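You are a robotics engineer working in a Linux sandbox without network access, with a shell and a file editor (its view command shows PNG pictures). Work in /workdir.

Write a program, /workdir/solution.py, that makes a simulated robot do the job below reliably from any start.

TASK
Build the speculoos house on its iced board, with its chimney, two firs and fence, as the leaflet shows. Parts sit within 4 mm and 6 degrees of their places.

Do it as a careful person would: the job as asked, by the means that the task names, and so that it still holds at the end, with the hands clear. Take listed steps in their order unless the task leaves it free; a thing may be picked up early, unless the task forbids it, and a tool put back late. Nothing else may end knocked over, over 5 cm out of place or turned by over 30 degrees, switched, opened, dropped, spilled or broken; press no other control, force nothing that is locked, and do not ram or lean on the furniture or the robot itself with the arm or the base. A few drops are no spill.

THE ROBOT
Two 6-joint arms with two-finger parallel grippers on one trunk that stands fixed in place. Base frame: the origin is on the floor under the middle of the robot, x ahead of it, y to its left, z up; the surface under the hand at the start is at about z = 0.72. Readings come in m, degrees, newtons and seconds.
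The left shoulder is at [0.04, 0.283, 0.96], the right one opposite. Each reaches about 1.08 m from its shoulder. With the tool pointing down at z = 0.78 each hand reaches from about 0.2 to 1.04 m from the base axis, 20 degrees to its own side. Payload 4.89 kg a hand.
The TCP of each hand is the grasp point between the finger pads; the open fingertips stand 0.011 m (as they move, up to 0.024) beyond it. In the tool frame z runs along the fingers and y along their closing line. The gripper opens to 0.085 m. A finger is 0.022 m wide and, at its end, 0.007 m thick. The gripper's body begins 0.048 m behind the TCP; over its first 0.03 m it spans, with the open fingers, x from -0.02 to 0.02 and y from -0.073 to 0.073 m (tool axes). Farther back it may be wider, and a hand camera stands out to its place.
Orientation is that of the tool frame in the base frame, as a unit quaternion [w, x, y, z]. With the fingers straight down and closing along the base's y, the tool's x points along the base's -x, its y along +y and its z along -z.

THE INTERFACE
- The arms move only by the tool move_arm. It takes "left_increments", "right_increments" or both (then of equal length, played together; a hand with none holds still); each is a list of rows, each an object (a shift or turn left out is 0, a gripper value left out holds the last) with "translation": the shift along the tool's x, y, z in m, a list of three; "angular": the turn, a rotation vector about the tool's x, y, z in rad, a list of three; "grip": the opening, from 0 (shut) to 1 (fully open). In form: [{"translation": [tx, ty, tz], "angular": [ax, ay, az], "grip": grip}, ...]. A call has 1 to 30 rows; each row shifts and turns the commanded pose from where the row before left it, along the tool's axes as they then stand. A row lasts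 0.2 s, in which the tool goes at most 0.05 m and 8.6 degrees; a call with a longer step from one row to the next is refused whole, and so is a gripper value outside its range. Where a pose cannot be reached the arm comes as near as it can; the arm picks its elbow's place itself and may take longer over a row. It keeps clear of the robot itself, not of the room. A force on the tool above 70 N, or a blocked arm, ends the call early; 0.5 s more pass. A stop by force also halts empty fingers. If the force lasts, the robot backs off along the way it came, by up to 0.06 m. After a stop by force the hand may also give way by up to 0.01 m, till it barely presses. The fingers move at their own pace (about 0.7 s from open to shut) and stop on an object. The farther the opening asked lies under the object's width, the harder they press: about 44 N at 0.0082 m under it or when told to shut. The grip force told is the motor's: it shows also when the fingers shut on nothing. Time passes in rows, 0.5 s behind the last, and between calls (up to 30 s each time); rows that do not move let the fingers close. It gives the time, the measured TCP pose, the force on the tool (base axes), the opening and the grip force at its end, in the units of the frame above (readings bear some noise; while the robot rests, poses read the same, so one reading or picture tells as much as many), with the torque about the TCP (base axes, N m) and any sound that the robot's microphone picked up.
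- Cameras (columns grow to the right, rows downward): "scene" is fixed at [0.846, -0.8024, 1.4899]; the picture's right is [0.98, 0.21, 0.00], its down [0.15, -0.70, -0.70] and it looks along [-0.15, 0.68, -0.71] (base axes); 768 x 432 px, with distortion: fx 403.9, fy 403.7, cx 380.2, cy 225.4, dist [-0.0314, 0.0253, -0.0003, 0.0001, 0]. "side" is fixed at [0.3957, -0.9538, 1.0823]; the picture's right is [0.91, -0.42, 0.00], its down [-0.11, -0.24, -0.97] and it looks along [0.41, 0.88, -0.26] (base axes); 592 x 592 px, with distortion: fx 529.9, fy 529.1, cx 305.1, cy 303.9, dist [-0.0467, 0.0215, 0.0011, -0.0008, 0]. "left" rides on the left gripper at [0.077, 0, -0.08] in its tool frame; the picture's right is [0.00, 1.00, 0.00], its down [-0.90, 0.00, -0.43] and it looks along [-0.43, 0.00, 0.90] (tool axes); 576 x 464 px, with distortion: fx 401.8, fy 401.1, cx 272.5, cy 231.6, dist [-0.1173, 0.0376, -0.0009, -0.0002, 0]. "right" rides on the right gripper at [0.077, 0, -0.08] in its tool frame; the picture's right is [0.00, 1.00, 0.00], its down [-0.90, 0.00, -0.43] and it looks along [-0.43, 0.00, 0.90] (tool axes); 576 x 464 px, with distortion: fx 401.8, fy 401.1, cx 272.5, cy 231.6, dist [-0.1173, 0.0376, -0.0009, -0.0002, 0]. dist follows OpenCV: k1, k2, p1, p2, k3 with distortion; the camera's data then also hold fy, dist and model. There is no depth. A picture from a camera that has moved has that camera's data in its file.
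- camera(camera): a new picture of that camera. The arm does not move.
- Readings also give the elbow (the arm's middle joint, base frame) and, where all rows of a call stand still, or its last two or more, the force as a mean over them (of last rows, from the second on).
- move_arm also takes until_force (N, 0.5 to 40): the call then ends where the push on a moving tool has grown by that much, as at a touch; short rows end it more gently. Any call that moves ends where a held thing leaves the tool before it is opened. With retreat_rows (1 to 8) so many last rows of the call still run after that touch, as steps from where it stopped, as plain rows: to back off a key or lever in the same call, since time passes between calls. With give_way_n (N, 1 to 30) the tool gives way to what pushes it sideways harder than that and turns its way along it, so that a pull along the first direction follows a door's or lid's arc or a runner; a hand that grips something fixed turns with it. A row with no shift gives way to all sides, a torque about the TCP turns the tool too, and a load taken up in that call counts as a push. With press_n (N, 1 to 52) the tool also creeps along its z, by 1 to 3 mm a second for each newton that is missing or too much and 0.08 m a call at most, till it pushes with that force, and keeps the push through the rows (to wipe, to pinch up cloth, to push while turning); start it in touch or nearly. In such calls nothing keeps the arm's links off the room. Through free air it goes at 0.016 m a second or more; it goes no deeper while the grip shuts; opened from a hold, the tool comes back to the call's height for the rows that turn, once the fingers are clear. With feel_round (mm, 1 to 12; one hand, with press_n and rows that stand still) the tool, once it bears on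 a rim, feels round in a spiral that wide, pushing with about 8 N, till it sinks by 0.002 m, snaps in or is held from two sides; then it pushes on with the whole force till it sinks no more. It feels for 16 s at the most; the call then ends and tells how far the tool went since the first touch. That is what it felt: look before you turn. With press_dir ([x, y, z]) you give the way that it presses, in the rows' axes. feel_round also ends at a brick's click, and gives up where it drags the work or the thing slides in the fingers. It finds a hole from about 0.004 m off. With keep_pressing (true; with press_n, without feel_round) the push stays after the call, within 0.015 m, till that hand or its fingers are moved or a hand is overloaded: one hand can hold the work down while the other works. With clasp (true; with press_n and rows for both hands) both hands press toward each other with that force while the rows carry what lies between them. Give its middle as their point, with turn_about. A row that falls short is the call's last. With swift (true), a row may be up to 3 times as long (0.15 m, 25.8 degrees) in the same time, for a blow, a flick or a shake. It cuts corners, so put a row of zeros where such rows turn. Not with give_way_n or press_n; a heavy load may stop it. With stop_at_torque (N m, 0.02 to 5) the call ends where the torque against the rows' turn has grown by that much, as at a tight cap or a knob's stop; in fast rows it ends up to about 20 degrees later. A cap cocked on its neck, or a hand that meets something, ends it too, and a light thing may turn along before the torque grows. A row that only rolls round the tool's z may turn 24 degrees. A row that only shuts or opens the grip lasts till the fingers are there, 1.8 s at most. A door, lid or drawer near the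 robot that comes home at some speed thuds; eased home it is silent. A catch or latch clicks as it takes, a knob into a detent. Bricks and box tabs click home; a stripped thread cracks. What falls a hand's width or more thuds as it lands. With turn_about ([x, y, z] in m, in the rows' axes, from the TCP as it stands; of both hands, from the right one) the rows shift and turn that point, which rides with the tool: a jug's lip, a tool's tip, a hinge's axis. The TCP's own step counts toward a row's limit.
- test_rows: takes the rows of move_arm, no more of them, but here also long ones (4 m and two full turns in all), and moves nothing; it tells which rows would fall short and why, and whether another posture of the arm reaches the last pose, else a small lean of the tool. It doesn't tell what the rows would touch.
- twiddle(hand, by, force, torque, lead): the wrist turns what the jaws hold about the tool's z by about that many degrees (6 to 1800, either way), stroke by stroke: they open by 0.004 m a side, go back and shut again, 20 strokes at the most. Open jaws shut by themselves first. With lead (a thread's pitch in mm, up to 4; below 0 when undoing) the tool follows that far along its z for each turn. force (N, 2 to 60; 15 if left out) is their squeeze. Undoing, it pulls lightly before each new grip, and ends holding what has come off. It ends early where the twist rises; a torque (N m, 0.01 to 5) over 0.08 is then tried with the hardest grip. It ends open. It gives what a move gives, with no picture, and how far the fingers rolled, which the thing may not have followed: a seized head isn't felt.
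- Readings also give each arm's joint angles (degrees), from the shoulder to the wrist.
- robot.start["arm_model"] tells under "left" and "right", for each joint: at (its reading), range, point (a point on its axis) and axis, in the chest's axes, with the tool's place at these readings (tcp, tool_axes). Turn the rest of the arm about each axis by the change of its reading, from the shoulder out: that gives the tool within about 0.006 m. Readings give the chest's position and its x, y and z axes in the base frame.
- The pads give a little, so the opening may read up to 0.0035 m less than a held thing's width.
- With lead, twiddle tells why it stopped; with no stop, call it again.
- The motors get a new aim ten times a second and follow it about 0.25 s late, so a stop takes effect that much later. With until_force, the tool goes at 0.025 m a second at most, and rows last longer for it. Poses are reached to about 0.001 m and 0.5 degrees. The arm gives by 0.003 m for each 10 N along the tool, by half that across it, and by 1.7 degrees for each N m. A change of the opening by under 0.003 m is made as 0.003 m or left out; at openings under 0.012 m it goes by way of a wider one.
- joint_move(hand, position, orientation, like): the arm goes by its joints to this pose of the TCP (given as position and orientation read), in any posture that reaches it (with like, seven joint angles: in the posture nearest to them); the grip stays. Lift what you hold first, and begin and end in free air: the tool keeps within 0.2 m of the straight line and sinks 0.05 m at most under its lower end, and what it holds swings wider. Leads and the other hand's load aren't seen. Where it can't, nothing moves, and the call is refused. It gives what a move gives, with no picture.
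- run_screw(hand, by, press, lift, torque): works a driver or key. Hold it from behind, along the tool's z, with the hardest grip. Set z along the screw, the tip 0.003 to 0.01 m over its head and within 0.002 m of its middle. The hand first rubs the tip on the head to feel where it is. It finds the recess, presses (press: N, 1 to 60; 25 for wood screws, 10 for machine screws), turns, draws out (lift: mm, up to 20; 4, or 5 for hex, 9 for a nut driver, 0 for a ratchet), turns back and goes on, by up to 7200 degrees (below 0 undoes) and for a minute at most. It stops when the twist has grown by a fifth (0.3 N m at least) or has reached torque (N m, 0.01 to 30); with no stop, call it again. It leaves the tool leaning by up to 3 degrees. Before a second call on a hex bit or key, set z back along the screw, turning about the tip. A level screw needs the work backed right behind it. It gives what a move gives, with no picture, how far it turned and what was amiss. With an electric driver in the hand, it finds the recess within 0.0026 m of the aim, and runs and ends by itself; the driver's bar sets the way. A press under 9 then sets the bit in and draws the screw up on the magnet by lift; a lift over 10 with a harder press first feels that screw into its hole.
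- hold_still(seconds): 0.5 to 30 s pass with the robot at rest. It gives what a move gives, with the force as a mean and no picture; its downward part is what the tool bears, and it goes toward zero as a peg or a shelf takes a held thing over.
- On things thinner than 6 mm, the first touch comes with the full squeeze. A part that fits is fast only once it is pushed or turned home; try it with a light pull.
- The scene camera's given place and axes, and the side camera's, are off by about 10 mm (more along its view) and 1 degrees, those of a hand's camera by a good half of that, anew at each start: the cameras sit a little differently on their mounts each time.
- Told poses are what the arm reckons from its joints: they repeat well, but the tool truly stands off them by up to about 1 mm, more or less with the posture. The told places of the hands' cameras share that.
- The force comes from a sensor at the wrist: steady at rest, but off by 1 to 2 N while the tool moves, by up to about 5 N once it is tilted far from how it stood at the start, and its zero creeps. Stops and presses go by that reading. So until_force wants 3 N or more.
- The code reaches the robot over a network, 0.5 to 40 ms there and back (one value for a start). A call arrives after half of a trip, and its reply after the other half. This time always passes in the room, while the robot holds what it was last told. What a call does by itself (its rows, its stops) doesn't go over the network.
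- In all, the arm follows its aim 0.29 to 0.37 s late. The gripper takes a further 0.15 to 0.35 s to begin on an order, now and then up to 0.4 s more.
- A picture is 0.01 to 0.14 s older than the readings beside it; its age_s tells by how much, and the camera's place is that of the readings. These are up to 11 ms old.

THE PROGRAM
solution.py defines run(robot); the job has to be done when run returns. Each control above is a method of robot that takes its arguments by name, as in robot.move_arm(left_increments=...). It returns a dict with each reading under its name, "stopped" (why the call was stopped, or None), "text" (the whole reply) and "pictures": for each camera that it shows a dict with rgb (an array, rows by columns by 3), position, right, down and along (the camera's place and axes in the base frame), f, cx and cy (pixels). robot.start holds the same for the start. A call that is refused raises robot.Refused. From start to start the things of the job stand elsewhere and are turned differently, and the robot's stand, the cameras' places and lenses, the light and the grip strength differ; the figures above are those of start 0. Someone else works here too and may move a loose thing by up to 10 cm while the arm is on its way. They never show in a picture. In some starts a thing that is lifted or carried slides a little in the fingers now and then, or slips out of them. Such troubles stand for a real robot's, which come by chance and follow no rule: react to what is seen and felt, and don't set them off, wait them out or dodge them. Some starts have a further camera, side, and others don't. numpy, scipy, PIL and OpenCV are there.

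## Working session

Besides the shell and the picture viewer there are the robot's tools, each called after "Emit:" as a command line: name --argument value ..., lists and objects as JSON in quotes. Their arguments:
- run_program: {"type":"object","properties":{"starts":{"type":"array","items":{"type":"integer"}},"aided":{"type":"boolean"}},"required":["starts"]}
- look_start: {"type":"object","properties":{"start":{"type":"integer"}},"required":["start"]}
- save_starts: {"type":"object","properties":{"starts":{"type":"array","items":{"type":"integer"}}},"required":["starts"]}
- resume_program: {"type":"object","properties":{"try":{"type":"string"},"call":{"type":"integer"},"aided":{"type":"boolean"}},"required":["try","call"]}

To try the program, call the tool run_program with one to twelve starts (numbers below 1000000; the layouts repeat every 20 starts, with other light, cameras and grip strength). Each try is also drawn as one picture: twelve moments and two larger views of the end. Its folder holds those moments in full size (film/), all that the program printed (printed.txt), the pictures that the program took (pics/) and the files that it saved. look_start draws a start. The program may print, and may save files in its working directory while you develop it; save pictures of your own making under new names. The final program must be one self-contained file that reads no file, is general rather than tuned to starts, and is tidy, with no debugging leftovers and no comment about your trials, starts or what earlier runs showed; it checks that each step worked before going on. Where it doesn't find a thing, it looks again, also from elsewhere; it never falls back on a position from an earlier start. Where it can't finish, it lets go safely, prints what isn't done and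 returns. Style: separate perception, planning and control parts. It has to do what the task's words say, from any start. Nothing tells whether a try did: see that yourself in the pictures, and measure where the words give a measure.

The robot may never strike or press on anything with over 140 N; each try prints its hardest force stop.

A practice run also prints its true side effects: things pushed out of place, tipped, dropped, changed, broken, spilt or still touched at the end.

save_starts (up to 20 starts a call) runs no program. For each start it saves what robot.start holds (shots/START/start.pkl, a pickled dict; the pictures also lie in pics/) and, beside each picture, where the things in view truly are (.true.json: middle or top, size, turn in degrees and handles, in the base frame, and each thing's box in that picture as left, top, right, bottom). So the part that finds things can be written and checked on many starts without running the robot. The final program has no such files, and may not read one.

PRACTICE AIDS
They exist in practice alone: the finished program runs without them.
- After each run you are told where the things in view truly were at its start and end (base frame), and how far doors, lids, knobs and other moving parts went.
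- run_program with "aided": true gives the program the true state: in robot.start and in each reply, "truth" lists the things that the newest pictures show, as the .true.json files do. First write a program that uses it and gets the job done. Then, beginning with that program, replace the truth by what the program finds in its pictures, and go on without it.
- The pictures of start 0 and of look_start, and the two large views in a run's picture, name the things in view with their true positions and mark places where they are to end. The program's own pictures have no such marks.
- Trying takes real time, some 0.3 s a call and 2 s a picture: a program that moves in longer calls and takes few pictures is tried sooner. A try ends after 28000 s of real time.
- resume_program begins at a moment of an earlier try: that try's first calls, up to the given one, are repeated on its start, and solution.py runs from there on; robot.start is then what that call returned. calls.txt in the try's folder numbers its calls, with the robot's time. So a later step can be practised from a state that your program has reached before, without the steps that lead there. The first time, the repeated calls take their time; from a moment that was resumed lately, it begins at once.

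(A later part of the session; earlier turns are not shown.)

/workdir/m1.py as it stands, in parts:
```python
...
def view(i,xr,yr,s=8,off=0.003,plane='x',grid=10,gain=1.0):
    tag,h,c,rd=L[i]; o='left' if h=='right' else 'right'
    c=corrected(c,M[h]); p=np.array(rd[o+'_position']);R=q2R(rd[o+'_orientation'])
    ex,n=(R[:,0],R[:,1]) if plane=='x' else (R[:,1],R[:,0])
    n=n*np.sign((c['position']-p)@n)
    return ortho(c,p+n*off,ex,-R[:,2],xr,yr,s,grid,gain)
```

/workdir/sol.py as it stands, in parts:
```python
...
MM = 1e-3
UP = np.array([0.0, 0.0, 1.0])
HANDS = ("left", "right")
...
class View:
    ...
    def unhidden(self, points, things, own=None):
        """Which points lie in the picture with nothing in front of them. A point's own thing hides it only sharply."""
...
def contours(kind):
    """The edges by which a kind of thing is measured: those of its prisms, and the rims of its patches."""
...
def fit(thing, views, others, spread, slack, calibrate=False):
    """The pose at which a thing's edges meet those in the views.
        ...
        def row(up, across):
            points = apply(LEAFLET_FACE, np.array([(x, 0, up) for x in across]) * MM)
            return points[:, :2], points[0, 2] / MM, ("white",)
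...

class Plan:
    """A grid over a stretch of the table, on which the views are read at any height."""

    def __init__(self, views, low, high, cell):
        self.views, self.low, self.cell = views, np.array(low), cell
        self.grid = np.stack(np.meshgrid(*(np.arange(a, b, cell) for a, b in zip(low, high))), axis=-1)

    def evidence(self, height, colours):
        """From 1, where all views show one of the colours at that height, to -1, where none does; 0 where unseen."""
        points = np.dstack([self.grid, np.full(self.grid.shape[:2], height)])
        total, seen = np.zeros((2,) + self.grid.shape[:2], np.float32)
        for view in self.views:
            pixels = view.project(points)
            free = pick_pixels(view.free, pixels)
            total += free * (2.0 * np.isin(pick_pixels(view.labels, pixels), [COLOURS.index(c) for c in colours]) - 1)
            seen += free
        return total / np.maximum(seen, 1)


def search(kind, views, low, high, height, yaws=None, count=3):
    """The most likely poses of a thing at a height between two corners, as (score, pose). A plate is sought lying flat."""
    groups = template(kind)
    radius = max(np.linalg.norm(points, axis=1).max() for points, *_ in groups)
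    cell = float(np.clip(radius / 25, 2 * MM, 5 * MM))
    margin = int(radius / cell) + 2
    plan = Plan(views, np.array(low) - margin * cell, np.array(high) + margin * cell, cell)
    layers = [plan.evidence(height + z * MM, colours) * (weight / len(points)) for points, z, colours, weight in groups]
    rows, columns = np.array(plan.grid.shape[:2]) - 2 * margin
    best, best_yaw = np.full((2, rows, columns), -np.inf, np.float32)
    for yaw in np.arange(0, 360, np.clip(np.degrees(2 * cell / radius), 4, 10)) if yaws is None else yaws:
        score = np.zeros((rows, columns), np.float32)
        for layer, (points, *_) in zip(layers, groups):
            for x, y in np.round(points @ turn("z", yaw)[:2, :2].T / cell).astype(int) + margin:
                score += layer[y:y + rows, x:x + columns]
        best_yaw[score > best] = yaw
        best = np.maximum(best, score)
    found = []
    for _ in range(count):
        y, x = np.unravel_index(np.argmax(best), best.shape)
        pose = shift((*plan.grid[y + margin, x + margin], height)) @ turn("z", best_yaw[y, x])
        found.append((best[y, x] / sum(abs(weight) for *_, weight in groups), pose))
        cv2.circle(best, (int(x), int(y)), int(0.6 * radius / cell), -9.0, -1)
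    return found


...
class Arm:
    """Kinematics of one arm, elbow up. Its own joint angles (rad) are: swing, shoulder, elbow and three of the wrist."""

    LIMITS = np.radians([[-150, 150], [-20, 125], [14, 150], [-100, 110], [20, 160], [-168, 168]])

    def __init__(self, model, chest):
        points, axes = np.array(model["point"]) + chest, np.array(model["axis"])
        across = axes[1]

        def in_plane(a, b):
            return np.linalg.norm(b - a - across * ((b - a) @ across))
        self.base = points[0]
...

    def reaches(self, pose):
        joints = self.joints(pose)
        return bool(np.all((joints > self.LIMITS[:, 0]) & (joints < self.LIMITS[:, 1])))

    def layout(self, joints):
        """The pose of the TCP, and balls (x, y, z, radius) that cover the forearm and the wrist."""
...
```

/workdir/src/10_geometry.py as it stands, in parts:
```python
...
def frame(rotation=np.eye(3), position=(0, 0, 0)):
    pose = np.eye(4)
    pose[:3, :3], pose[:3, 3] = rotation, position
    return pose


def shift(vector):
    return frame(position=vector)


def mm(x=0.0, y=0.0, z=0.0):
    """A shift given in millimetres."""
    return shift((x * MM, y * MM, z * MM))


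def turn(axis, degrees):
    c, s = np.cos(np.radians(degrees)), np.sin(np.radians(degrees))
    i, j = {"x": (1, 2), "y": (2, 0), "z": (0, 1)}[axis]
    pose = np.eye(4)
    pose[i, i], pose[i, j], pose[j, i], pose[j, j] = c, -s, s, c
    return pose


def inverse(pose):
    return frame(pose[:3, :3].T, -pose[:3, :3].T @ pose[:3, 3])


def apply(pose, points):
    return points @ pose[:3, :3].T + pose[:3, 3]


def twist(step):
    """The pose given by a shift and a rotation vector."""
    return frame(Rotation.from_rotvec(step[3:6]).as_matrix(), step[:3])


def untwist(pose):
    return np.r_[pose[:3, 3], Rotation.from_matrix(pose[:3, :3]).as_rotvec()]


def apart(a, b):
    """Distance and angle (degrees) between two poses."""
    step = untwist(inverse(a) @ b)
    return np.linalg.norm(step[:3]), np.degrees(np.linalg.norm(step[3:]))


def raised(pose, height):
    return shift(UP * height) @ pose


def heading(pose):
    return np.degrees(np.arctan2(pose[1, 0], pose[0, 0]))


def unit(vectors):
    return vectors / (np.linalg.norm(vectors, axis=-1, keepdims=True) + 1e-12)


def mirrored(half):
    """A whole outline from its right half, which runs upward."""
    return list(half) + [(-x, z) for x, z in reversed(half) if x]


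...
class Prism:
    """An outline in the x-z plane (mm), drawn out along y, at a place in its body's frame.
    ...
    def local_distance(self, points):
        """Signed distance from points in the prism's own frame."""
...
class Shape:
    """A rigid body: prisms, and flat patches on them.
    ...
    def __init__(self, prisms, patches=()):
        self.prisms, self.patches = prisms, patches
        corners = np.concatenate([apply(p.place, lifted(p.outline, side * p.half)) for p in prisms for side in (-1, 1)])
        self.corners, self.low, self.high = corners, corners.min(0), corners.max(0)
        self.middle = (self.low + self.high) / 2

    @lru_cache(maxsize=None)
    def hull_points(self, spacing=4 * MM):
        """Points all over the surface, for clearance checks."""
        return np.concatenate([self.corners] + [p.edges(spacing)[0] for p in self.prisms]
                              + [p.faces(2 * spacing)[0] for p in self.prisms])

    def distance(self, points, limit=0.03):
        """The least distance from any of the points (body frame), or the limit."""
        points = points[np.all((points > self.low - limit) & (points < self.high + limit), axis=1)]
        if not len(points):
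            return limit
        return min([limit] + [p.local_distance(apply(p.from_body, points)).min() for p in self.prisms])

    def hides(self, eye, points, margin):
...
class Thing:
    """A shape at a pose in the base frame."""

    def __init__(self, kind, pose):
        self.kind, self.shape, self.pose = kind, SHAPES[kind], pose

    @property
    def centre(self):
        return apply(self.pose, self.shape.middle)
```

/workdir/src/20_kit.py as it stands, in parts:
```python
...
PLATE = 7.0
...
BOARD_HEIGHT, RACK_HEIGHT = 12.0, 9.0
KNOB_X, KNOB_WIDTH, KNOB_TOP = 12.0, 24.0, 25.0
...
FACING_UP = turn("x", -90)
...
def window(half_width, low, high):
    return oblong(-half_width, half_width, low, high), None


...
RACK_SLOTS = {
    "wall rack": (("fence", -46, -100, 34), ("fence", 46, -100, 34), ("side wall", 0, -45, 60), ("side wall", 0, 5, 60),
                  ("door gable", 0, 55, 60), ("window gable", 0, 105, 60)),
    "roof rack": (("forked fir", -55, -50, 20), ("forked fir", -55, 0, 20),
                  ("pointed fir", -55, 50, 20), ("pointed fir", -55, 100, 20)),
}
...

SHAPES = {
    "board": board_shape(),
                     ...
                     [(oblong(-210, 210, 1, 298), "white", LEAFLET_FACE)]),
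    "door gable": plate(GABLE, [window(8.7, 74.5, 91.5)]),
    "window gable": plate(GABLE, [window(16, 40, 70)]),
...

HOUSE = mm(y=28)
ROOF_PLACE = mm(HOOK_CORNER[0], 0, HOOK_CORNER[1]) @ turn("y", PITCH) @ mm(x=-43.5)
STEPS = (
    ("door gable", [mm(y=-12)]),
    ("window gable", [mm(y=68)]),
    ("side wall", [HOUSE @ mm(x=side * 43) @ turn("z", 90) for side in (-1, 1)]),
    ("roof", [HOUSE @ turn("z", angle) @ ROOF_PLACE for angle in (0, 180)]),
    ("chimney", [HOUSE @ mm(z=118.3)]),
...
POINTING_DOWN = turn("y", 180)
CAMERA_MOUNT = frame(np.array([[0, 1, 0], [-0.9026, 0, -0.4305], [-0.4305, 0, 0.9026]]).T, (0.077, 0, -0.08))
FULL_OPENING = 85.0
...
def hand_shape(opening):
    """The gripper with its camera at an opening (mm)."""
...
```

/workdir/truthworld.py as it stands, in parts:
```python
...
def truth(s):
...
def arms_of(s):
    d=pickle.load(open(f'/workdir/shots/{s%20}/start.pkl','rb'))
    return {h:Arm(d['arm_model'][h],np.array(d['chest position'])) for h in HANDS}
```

```bash
cd /workdir; python3 - <<'E'
s=open('src/10_geometry.py').read()
s=s.replace('''    """A shape at a pose in the base frame."""

    def __init__(self, kind, pose):
        self.kind, self.shape, self.pose = kind, SHAPES[kind], pose
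''','''    """A shape at a pose in the base frame. A part that is built in has a seat: its pose in the board's frame."""

    def __init__(self, kind, pose, shape=None):
        self.kind, self.shape, self.pose, self.seat = kind, shape or SHAPES[kind], pose, None
''')
s=s.replace('''def unit(vectors):''','''def levelled(pose):
    return shift(pose[:3, 3]) @ turn("z", heading(pose))


def swung(pose, pivot, rotation):
    """A pose turned about a point by a rotation vector, both in the base frame."""
    return shift(pivot) @ twist(np.r_[0, 0, 0, rotation]) @ shift(-pivot) @ pose


def line(start, end, stride):
    """Poses on the straight way to another pose, at most a stride (m) and 8 degrees apart."""
    step = untwist(inverse(start) @ end)
    count = int(np.ceil(max(np.linalg.norm(step[:3]) / stride, np.degrees(np.linalg.norm(step[3:])) / 8, 1) - 1e-6))
    return [start @ twist(step * (i + 1) / count) for i in range(count)]


def unit(vectors):''')
s=s.replace('''        self.middle = (self.low + self.high) / 2
''','''        self.middle, self.radius = (self.low + self.high) / 2, np.linalg.norm(self.high - self.low) / 2
''')
s=s.replace('''        return min([limit] + [p.local_distance(apply(p.from_body, points)).min() for p in self.prisms])
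''','''        return min(limit, self.distances(points).min())

    def distances(self, points):
        return np.min([p.local_distance(apply(p.from_body, points)) for p in self.prisms], axis=0)
''')
open('src/10_geometry.py','w').write(s)
s=open('src/20_kit.py').read()
s=s.replace('''SHAPES = {''','''DOOR = mirrored([(14.5, 9), (14.5, 40), (13.2, 46), (9.8, 50.8), (5.2, 53.7), (0, 54.6)])

SHAPES = {''').replace('[window(8.7, 74.5, 91.5)]','[(DOOR, None), window(8.7, 74.5, 91.5)]').replace('\n\n\nDOOR','\nDOOR').replace('\n\nDOOR','\nDOOR')
s=s.replace('''HOUSE = mm(y=28)''','''BLOCKS = ("roof", "chimney")

HOUSE = mm(y=28)''')
open('src/20_kit.py','w').write(s)
s=open('src/40_search.py').read()
s=s.replace('class Plan:','class Map:').replace('plan = Plan(','area = Map(').replace('plan.','area.')
open('src/40_search.py','w').write(s)
E
cat > src/45_scene.py <<'E'


# How far a thing may be from where it is believed to be, along and about its own axes (mm, degrees).
ON_TABLE = (10, 10, 1, 0.1, 0.1, 4)
IN_GROOVE = (6, 4, 1, 1.0, 0.5, 3)
LYING_LOOSE = (10, 10, 6, 8, 8, 10)
IN_FINGERS = (4, 0.5, 4, 0.5, 4, 0.5)

WORK_AREA = np.array([(0.33, -0.68), (1.1, 0.6)])
CLOTH_HEIGHTS = {"yellow": 125, "red": 65}


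def convincing(result, share=0.55, count=25):
    return result.share >= share and result.count >= count


class Scene:
    """What is known of the table and the things on it."""

    def __init__(self):
        self.things, self.table, self.board, self.bare_spots = [], 0.72, None, []

    def loose(self, kind):
        return [thing for thing in self.things if thing.kind == kind and thing.seat is None]

    def besides(self, *left_out):
        return [thing for thing in self.things if thing not in left_out]

    def move_board(self, pose):
        self.board.pose = pose
        for thing in self.things:
            if thing.seat is not None:
                thing.pose = pose @ thing.seat

    def best_views(self, thing, views, count=3):
        """The nearest views that show the thing, all from one camera."""
        points = apply(thing.pose, contours(thing.kind).points)
        worth = [view.unhidden(points, []).mean() ** 2 / np.linalg.norm(view.pose[:3, 3] - thing.centre) for view in views]
        ranked = [views[i] for i in np.argsort(worth)[::-1] if worth[i] > 0.3]
        return [view for view in ranked if view.camera is ranked[0].camera][:count]

    def measure(self, thing, views, slack, spread=None):
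        """Fits a thing near its believed pose, without changing the belief."""
        if spread is None:
            spread = LYING_LOOSE if thing.kind in BLOCKS else IN_GROOVE if thing.kind in dict(STEPS) else ON_TABLE
        guess = Thing(thing.kind, levelled(thing.pose) if spread in (ON_TABLE, IN_GROOVE) else thing.pose)
        return fit(guess, views, self.besides(thing), spread, slack)

    def seek(self, kind, views, area=WORK_AREA, missed=None):
        """Searches an area for a further thing of a kind, or for one that is missed. Gives its pose or None."""
        height = {"board": BOARD_HEIGHT, "leaflet": 0, "wall rack": RACK_HEIGHT, "roof rack": RACK_HEIGHT}
        yaws = range(-30, 31, 3) if kind == "leaflet" else None
        known = [t for t in self.besides(missed) if t.kind.split()[-1] == kind.split()[-1]]
        for score, pose in search(kind, views, *area, self.table + height.get(kind, RACK_HEIGHT / 2) * MM, yaws, 4):
            if score < 0.3 or any(apart(t.pose, pose)[0] < 0.5 * t.shape.radius for t in known):
                continue
            thing = Thing(kind, pose)
            chosen = self.best_views(thing, views)
            spread = LYING_LOOSE if kind in BLOCKS else ON_TABLE
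            results = [fit(Thing(kind, pose @ turn("z", angle)), chosen, self.besides(missed), spread, 8 * MM)
                       for angle in ((0, 180) if kind == "board" else (0,))]
            result = max(results, key=lambda r: r.count)
            if convincing(result):
                return result.pose
        return None

    def take_stock(self, views):
        """Adds what the views show of the kit and the leaflet. Gives the kinds that are still missing."""
        behind = np.array([(self.board.centre[0] + 0.09, -0.4), (1.2, 0.4)])
        missing = []
        for kind, count in (("wall rack", 1), ("roof rack", 1), ("roof", 2), ("chimney", 1), ("leaflet", 1)):
            while len(self.loose(kind)) < count:
                pose = self.seek(kind, views, behind if kind == "leaflet" else WORK_AREA)
                if pose is None:
                    missing.append(kind)
                    break
                self.things.append(Thing(kind, pose))
                if kind in RACK_SLOTS:
                    self.fill_rack(self.things[-1], views)
        return missing

    def fill_rack(self, rack, views):
        """Adds the parts that stand in a rack, trying it either way round, and the gables in either order."""
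        others = self.besides(rack)
        chosen = self.best_views(rack, views)

        def tried(pose, names):
            parts = [Thing(names.get(kind, kind), pose @ mm(x, y)) for kind, x, y, _ in RACK_SLOTS[rack.kind]]
            around = others + [Thing(rack.kind, pose)]
            results = [fit(p, chosen, around + [q for q in parts if q is not p], IN_GROOVE, 5 * MM) for p in parts]
            return sum(r.count * r.share for r in results), pose, parts, results
        best = max((tried(rack.pose @ turn("z", angle), {}) for angle in (0, 180)), key=lambda t: t[0])
        if rack.kind == "wall rack":
            swapped = tried(best[1], {"door gable": "window gable", "window gable": "door gable"})
            best = swapped if swapped[0] > 1.03 * best[0] else best
        _, rack.pose, parts, results = best
        for part, result in zip(parts, results):
            if convincing(result):
                part.pose = result.pose
        self.things += parts

    def map_table(self, views):
        """Adds the cloths as obstacles, and notes where the table is bare enough to set a part down."""
        area = Map(views, *(WORK_AREA + [(-0.05, -0.1), (0, 0.15)]), 5 * MM)
        for colour, height in CLOTH_HEIGHTS.items():
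            mask = (area.evidence(self.table + height * MM / 2, (colour,)) > 0.1).astype(np.uint8)
            mask = cv2.morphologyEx(mask, cv2.MORPH_OPEN, np.ones((5, 5), np.uint8))
            for blob in cv2.findContours(mask, cv2.RETR_EXTERNAL, cv2.CHAIN_APPROX_SIMPLE)[0]:
                if cv2.contourArea(blob) * area.cell ** 2 > 0.003:
                    outline = (area.low + cv2.convexHull(blob)[:, 0] * area.cell) / MM
                    prism = Prism(outline, height, None, mm(z=height / 2) @ FACING_UP)
                    self.things.append(Thing("cloth", shift(UP * self.table), Shape([prism])))
        bare = (area.evidence(self.table, ("table",)) > 0.3).astype(np.uint8)
        bare = cv2.morphologyEx(bare, cv2.MORPH_CLOSE, np.ones((3, 3), np.uint8))
        room = cv2.distanceTransform(np.pad(bare, 1), cv2.DIST_L2, 5)[1:-1, 1:-1] * area.cell
        spots = area.grid[::8, ::8][room[::8, ::8] > 0.08]
        self.bare_spots = sorted(spots, key=lambda spot: np.linalg.norm(spot - (0.48, 0)))
E
cat > src/60_plan.py <<'E'


Grasp = namedtuple("Grasp", "tool width cost")
Transfer = namedtuple("Transfer", "hand part grasp seat target")

GRIP_SPOTS = {
    "door gable": [(0, 100), (15, 92), (-15, 92), (25, 85), (-25, 85)],
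    "side wall": [(x, 58) for x in range(-42, 43, 14)],
    "forked fir": [(0, 56)],
    "pointed fir": [(side * x, z) for side in (-1, 1) for x in (17.5, 19.5, 22) for z in (46, 52)],
    "fence": [(x, z) for x in range(-27, 28, 9) for z in (29.5, 32.5)],
    "roof": [(KNOB_X, 22), (KNOB_X, 24)],
    "chimney": [(0, 32)],
}
GRIP_SPOTS["window gable"] = GRIP_SPOTS["door gable"]
PAD_DEPTH = 12.0
STANDOFF = 45.0
TIGHT, ROOMY = 1.8 * MM, 22 * MM


def approach_opening(width):
    return round(width + (11 if width < 10 else 16))


def release_opening(width):
    return round(width + 8)


def backed(tool, distance=STANDOFF):
    """A pose of the tool, drawn back along its fingers (mm)."""
    return tool @ mm(z=-distance)


@lru_cache(maxsize=None)
def grasps(kind):
    """The ways to hold a part: by two opposite faces, with the fingers upright or leaning along these."""
    shape, found = SHAPES[kind], []
    pad = np.array([(x, 0, z) for x in range(-10, 11, 2) for z in range(-13, 24, 2)]) * MM
    sides = (0, 90, 180, 270) if kind in BLOCKS else (0, 180)
    for (x, z), lean, side in itertools.product(GRIP_SPOTS[kind], range(-50, 51, 10), sides):
        tool = mm(x, 0, z) @ turn("z", side) @ turn("y", lean) @ POINTING_DOWN @ mm(z=-PAD_DEPTH)
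        width = {"roof": KNOB_WIDTH, "chimney": 36 if side % 180 else 22}.get(kind, PLATE)
        area = 4 * np.sum(shape.distances(apply(tool, pad)) < 0)
        if area > 180 and shape.distance(apply(tool, hand_shape(release_opening(width)).hull_points())) > TIGHT:
            found.append(Grasp(tool, width, abs(lean) + 0.3 * abs(x) + 5000 / area + side % 180 / 6))
    return found


class Planner:
    """Chooses grasps, viewpoints and ways that the arms reach and that keep clear of the scene."""

    def __init__(self, scene, arms):
        self.scene, self.arms = scene, arms

    def clearance(self, bodies, limit, skip=None, spacing=4 * MM):
        """The least distance from bodies, each a shape and a pose, to the table and the things on it."""
        least = limit
        for shape, pose in bodies:
            points, middle = apply(pose, shape.hull_points(spacing)), apply(pose, shape.middle)
            least = min(least, points[:, 2].min() - self.scene.table)
            for thing in self.scene.besides(skip):
                if np.linalg.norm(thing.centre - middle) < shape.radius + thing.shape.radius + limit:
                    least = min(least, thing.shape.distance(apply(inverse(thing.pose), points), limit),
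                                shape.distance(apply(inverse(pose) @ thing.pose, thing.shape.corners), limit))
        return least

    def arm_is_clear(self, hand, tool):
        balls = self.arms[hand].layout(self.arms[hand].joints(tool))[1]
        return all(thing.shape.distance(apply(inverse(thing.pose), balls[:, :3]), 0.08) > balls[:, 3].max() + 0.01
                   for thing in self.scene.loose("leaflet") + self.scene.loose("cloth"))

    def free_height(self, part, pose):
        """How far a part has to rise from a pose to be free of what surrounds it there."""
        for height in np.arange(0.01, 0.16, 0.004):
            if self.clearance([(part.shape, raised(pose, height))], 0.01, part) > 5.5 * MM:
                return height
        return 0.16

    def within_reach(self, hand, tool, pivot):
        """The pose, tipped about a point toward the arm's base as far as it takes to reach it; or None."""
        arm = self.arms[hand]
        axis = unit(np.cross(pivot - arm.base, UP))
        for angle in np.radians(np.arange(0, 46, 3)):
            tipped = swung(tool, pivot, axis * angle)
            if arm.reaches(tipped, spare=6):
                return tipped
        return None

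    def viewpoint(self, hand, target, distance, yaw=0, pitch=0, sideways=0):
        """A pose from which the hand's camera shows a point above its fingers; or None."""
        attitude = turn("z", yaw) @ turn("y", pitch) @ turn("x", sideways) @ POINTING_DOWN
        camera = attitude @ CAMERA_MOUNT
        tool = shift(target - apply(camera, unit(np.array([0, -0.08, 1])) * distance)) @ attitude
        tool = self.within_reach(hand, tool, np.array(target))
        clear = tool is not None and self.clearance([(hand_shape(FULL_OPENING), tool)], 0.03, None, 0.01) > ROOMY
        return tool if clear and self.arm_is_clear(hand, tool) else None

    def route(self, hand, start, end, opening, part=None, hold=None):
        """A way up from one pose, across, and down to another, as three lists of poses; or None.

        A part that is carried has the pose hold in the tool's frame.
        """
        arm = self.arms[hand]

        def room(tool):
            bodies = [(hand_shape(opening), tool)] + ([(part.shape, tool @ hold)] if part else [])
            return self.clearance(bodies, 1.1 * ROOMY, part, 0.01)

        def ladder(foot):
            rungs, least = [foot], room(foot)
            for height in np.arange(0.025, 0.3, 0.025):
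                rung = self.within_reach(hand, raised(foot, height), foot[:3, 3] + UP * height)
                if rung is None or min(room(pose) for pose in line(rungs[-1], rung, 0.013)) < min(least - MM, 4 * MM):
                    break
                rungs.append(rung)
            return rungs

        ups, downs = ladder(start), ladder(end)
        for level in np.arange(max(start[2, 3], end[2, 3]), 1.35, 0.025):
            up, down = ([rung for rung in rungs if rung[2, 3] < level + 0.013] for rungs in (ups, downs))
            across = arm.sweep(up[-1], down[-1])
            if all(room(pose) > ROOMY and self.arm_is_clear(hand, pose) for pose in [up[-1]] + across):
                return up[1:], across, down[-2::-1]
            if len(up) == len(ups) and len(down) == len(downs):
                break
        return None

    def strain(self, hand, tool, rise):
        """What it costs to work at a pose, to back off from it and to rise from it; None if out of reach."""
        arm = self.arms[hand]
        if not all(arm.reaches(pose) for pose in (tool, backed(tool), raised(tool, rise))):
            return None
        elbow, roll = np.degrees(arm.joints(raised(tool, rise))[[2, 5]])
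        return 1.5 * max(0, 35 - elbow) + 0.03 * abs(roll)

    def hand_fits(self, hand, part, tool, grasp, opening, rise):
        """Whether the hand has room at a pose, as it backs off open, and as it rises shut."""
        wide, shut = hand_shape(opening), hand_shape(round(grasp.width))
        bodies = [(wide, backed(tool, d)) for d in (0, STANDOFF / 2, STANDOFF)]
        bodies += [(shut, raised(tool, h)) for h in np.arange(rise, 0.005, -0.015)]
        return all(self.clearance([body], 0.005, part) > TIGHT for body in bodies) and self.arm_is_clear(hand, tool)

    def transfer(self, parts, targets, hands=HANDS):
        """The easiest way to bring one of the parts to one of the targets, each a seat (or None) and a pose."""
        rises = [self.free_height(parts[0], pose) for _, pose in targets]
        options = []
        for part in parts:
            lift = self.free_height(part, part.pose)
            for hand, grasp in itertools.product(hands, grasps(part.kind)):
                taking = self.strain(hand, part.pose @ grasp.tool, lift)
                crossing = 40 * max(0, part.centre[1] * (1 if hand == "right" else -1))
                for (seat, pose), rise in zip(targets, rises) if taking is not None else ():
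                    setting = self.strain(hand, pose @ grasp.tool, rise)
                    if setting is not None:
                        cost = grasp.cost + taking + setting + crossing - 20 * pose[0, 3]
                        options.append((cost, lift, rise, Transfer(hand, part, grasp, seat, pose)))
        blocked = set()
        for _, lift, rise, option in sorted(options, key=lambda entry: entry[0]):
            hand, part, grasp, _, target = option
            take, put = part.pose @ grasp.tool, target @ grasp.tool
            ends = (take, approach_opening(grasp.width), lift), (put, release_opening(grasp.width), rise)
            for tool, opening, height in ends:
                if tool.tobytes() in blocked or not self.hand_fits(hand, part, tool, grasp, opening, height):
                    blocked.add(tool.tobytes())
                    break
            else:
                if self.route(hand, raised(take, lift), raised(put, rise), round(grasp.width), part, inverse(grasp.tool)):
                    return option
        return None

    def next_move(self, kind, seats):
        """A transfer of a loose part to one of the seats, or else to a bare spot from which there is one."""
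        parts = self.scene.loose(kind)
        turned = [seat @ turn("z", angle) for seat in seats for angle in ((0,) if kind == "roof" else (0, 180))]
        targets = [(seat, self.scene.board.pose @ seat) for seat in turned]
        direct = self.transfer(parts, targets) if parts else None
        if direct or not parts or kind not in BLOCKS:
            return direct
        part, pose = parts[0], parts[0].pose
        for spot, yaw in itertools.product(self.scene.bare_spots[:12:3], range(0, 360, 45)):
            part.pose = stopover = shift((*spot, self.scene.table)) @ turn("z", yaw)
            onward = self.transfer([part], targets)
            part.pose = pose
            there = onward and self.transfer([part], [(None, stopover)])
            if there:
                return there
        return None
E
python3 - <<'E'
s=open('src/50_arm.py').read()
s=s.replace('''    def reaches(self, pose):
        joints = self.joints(pose)
        return bool(np.all((joints > self.LIMITS[:, 0]) & (joints < self.LIMITS[:, 1])))
''','''    def reaches(self, pose, spare=3):
        """Whether all joints keep some degrees from their limits at a pose."""
        return bool(np.all(np.abs(self.joints(pose) - self.LIMITS.mean(1))
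                           < np.ptp(self.LIMITS, axis=1) / 2 - np.radians(spare)))
''').replace("[[-150, 150], [-20, 125], [14, 150], [-100, 110], [20, 160], [-168, 168]]","[[-150, 150], [-20, 125], [11, 150], [-100, 110], [17, 163], [-172, 172]]")
s+='''
    def sweep(self, start, end):
        """The poses that the TCP passes as all joints go evenly from one pose to another, one for each row."""
        first, last = self.joints(start), self.joints(end)

        def poses(count):
            return [self.layout(first + (last - first) * t)[0] for t in np.linspace(0, 1, count + 1)]
        probe = poses(12)
        steps = np.array([apart(a, b) for a, b in zip(probe, probe[1:])]) / (0.04, 7.5)
        return poses(int(np.ceil(12 * steps.max() + 1e-6)))[1:]
'''
open('src/50_arm.py','w').write(s)
E
cat > feas.py <<'E'
from truthworld import *
import sys,time
for s in map(int,sys.argv[1:]):
    sc=Scene(); sc.things=truth(s); sc.board=sc.loose('board')[0]; pl=Planner(sc,arms_of(s)); out=[]; t0=time.time()
    rx=sc.loose('wall rack')[0].pose[0,3]; sc.things.append(Thing('leaflet',shift((max(rx+.155,sc.board.pose[0,3]+.13),sc.board.pose[1,3]-.04,.72))))
    sc.bare_spots=[np.array(p) for p in [(.42,0)]*3+[(.42,.1)]*3]
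    for kind,seats in STEPS:
        seats=list(seats)
        while seats:
            m=pl.next_move(kind,seats)
            if m is None: out.append('FAIL '+kind); break
            G=m.grasp.tool; p=apply(G,np.array([0,0,.012]))*1e3
            out.append('%s%s:%s%.0f,%.0f/%.0f%s'%('' if m.seat is not None else 'STAGE ',kind[:5],m.hand[0],p[0],p[2],np.degrees(np.arccos(-G[2,2])),'x' if abs(G[0,1])>.5 else ''))
            m.part.pose=m.target; m.part.seat=m.seat
            if m.seat is not None: seats=[q for q in seats if apart(q,m.seat)[0]>.002]
    print(s,'%.0fs'%(time.time()-t0),' | '.join(out),flush=True)
E
sh build.sh sol.py; export OMP_NUM_THREADS=1 OPENBLAS_NUM_THREADS=1; (python3 feas.py 0 1 2 3 4 5 6 7 8 9 > f1.txt &  python3 feas.py 10 11 12 13 14 15 16 17 18 19 > f2.txt; wait); cat f1.txt f2.txt
```

```text
0 6s door :l0,100/0 | windo:l0,100/0 | side :l0,58/0 | side :l0,58/0 | roof:r12,22/0 | roof:r12,22/0 | chimn:r0,32/0 | forke:r0,56/0 | forke:r0,56/0 | point:r18,52/0 | point:r18,52/0 | fence:l-18,30/0 | fence:l18,30/0
1 6s door :l0,100/0 | windo:l0,100/0 | side :l0,58/0 | side :l0,58/0 | roof:r12,22/0 | roof:l12,24/20 | chimn:r0,32/0 | forke:r0,56/0 | forke:r0,56/10 | point:r-18,52/0 | point:r20,46/10 | fence:l-18,30/0 | fence:l18,30/0
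2 6s door :l0,100/0 | windo:l0,100/0 | side :l0,58/0 | side :l0,58/0 | roof:r12,22/0 | roof:r12,24/20 | chimn:r0,32/0 | forke:r0,56/0 | forke:r0,56/0 | point:r-18,52/0 | point:r-18,52/0 | fence:l-18,30/0 | fence:l-18,30/0
3 5s door :l0,100/0 | windo:l0,100/0 | side :l0,58/0 | side :l0,58/0 | roof:r12,22/0 | roof:r12,22/0 | chimn:r0,32/0 | forke:r0,56/0 | forke:r0,56/0 | point:r-18,52/0 | point:r-18,52/0 | fence:l-18,30/0 | fence:l18,30/0
4 6s door :l0,100/0 | windo:l0,100/0 | side :l0,58/0 | side :l0,58/0 | roof:r12,22/0 | roof:r12,22/0 | chimn:r0,32/0 | forke:r0,56/0 | forke:r0,56/0 | point:r18,52/0 | point:r18,52/0 | fence:l18,30/0 | fence:l18,30/0
5 5s door :l0,100/0 | windo:l0,100/0 | side :l0,58/0 | side :l0,58/0 | roof:r12,22/0 | roof:r12,22/0 | chimn:r0,32/0 | forke:r0,56/0 | forke:r0,56/0 | point:r18,52/0 | point:r18,52/0 | fence:l-18,30/0 | fence:r-18,30/0
6 5s door :l0,100/0 | windo:l0,100/0 | side :l0,58/0 | side :l0,58/0 | roof:r12,22/0 | roof:r12,24/20 | chimn:r0,32/0 | forke:r0,56/0 | forke:r0,56/0 | point:r18,52/0 | point:r18,52/0 | fence:l18,30/0 | fence:l-18,30/0
7 5s door :l0,100/0 | windo:l0,100/0 | side :l0,58/0 | side :l0,58/0 | roof:r12,22/0 | STAGE roof:r12,22/0 | roof:l12,22/0 | chimn:r0,32/0 | forke:r0,56/0 | forke:r0,56/10 | point:r-18,52/0 | point:r20,46/10 | fence:l-18,30/0 | fence:l18,30/0
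8 6s door :l0,100/0 | windo:l0,100/0 | side :l0,58/0 | side :l0,58/0 | roof:r12,22/0 | roof:r12,22/0 | chimn:r0,32/0 | forke:r0,56/0 | forke:r0,56/0 | point:r18,52/0 | point:r18,52/0 | fence:l18,30/0 | fence:l-18,30/0
9 6s door :l0,100/0 | windo:l0,100/10 | side :l0,58/0 | side :l0,58/10 | roof:r12,22/0 | STAGE roof:r12,22/0 | roof:l12,22/0 | chimn:r0,32/0x | forke:r0,56/0 | forke:r0,56/10 | point:r-18,52/0 | point:r18,52/0 | fence:l-18,30/0 | fence:l18,30/0
10 7s door :l0,100/0 | windo:l0,100/0 | side :l0,58/0 | side :l0,58/0 | roof:r12,22/0 | roof:r12,24/10 | chimn:r0,32/0 | forke:r0,56/0 | forke:r0,56/0 | point:r-18,52/0 | point:r-18,52/0 | fence:l-18,30/0 | fence:l18,30/0
11 6s door :l0,100/0 | windo:l0,100/40 | side :l0,58/10 | side :l14,58/20 | roof:r12,22/0 | roof:r12,24/30 | chimn:r0,32/0 | forke:r0,56/0 | forke:r0,56/0 | point:r18,52/0 | point:r-18,52/0 | fence:l18,30/0 | fence:l-18,30/0
12 6s door :l0,100/0 | windo:l0,100/10 | side :l0,58/0 | side :l-14,58/0 | roof:r12,22/0 | roof:r12,24/20x | chimn:r0,32/0 | forke:r0,56/0 | forke:r0,56/0 | point:r18,52/0 | point:r18,52/0 | fence:l18,30/0 | fence:l-18,30/0
13 6s door :l0,100/0 | windo:l0,100/0 | side :l0,58/0 | side :l0,58/0 | roof:r12,22/0 | roof:r12,24/20 | chimn:r0,32/0 | forke:r0,56/0 | forke:r0,56/0 | point:r-18,52/0 | point:r-18,52/0 | fence:l-18,30/0 | fence:l18,30/0
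14 6s door :l0,100/0 | windo:l0,100/0 | side :l0,58/0 | side :l0,58/0 | roof:r12,22/0 | roof:r12,22/0 | chimn:r0,32/0 | forke:r0,56/0 | forke:r0,56/0 | point:r18,52/0 | point:r18,52/0 | fence:l18,30/0 | fence:l-18,30/0
15 6s door :l0,100/0 | windo:l0,100/0 | side :l0,58/0 | side :l0,58/0 | roof:r12,22/0 | roof:r12,22/0 | chimn:r0,32/0 | forke:r0,56/0 | forke:r0,56/0 | point:r18,52/0 | point:r18,52/0 | fence:l18,30/0 | fence:l-18,30/0
16 4s door :l0,100/0 | windo:l0,100/0 | side :l0,58/0 | side :l0,58/0 | roof:r12,22/0 | roof:r12,24/40 | chimn:r0,32/0x | forke:r0,56/0 | forke:r0,56/10 | point:r-18,52/0 | point:r20,52/20 | fence:l18,30/0 | fence:l-18,30/0
17 6s door :l0,100/20 | windo:l0,100/50 | side :l14,58/20 | FAIL side wall | roof:r12,22/0 | roof:r12,24/20x | chimn:r0,32/20 | forke:r0,56/0 | forke:r0,56/10 | point:r18,52/0 | point:r-18,52/0 | fence:l-18,30/0 | fence:r0,32/20
18 6s door :l0,100/0 | windo:l0,100/0 | side :l0,58/0 | side :l0,58/0 | roof:r12,22/0 | roof:r12,24/30 | chimn:r0,32/0 | forke:r0,56/0 | forke:r0,56/0 | point:r-18,52/0 | point:r-18,52/0 | fence:l-18,30/0 | fence:l-18,30/0
19 6s door :l0,100/0 | windo:l0,100/0 | side :l0,58/0 | side :l0,58/0 | roof:r12,22/0 | roof:r12,24/30 | chimn:r0,32/0x | forke:r0,56/0 | forke:r0,56/0 | point:r-18,52/0 | point:r-18,52/0 | fence:l-18,30/0 | fence:l-18,30/0
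```

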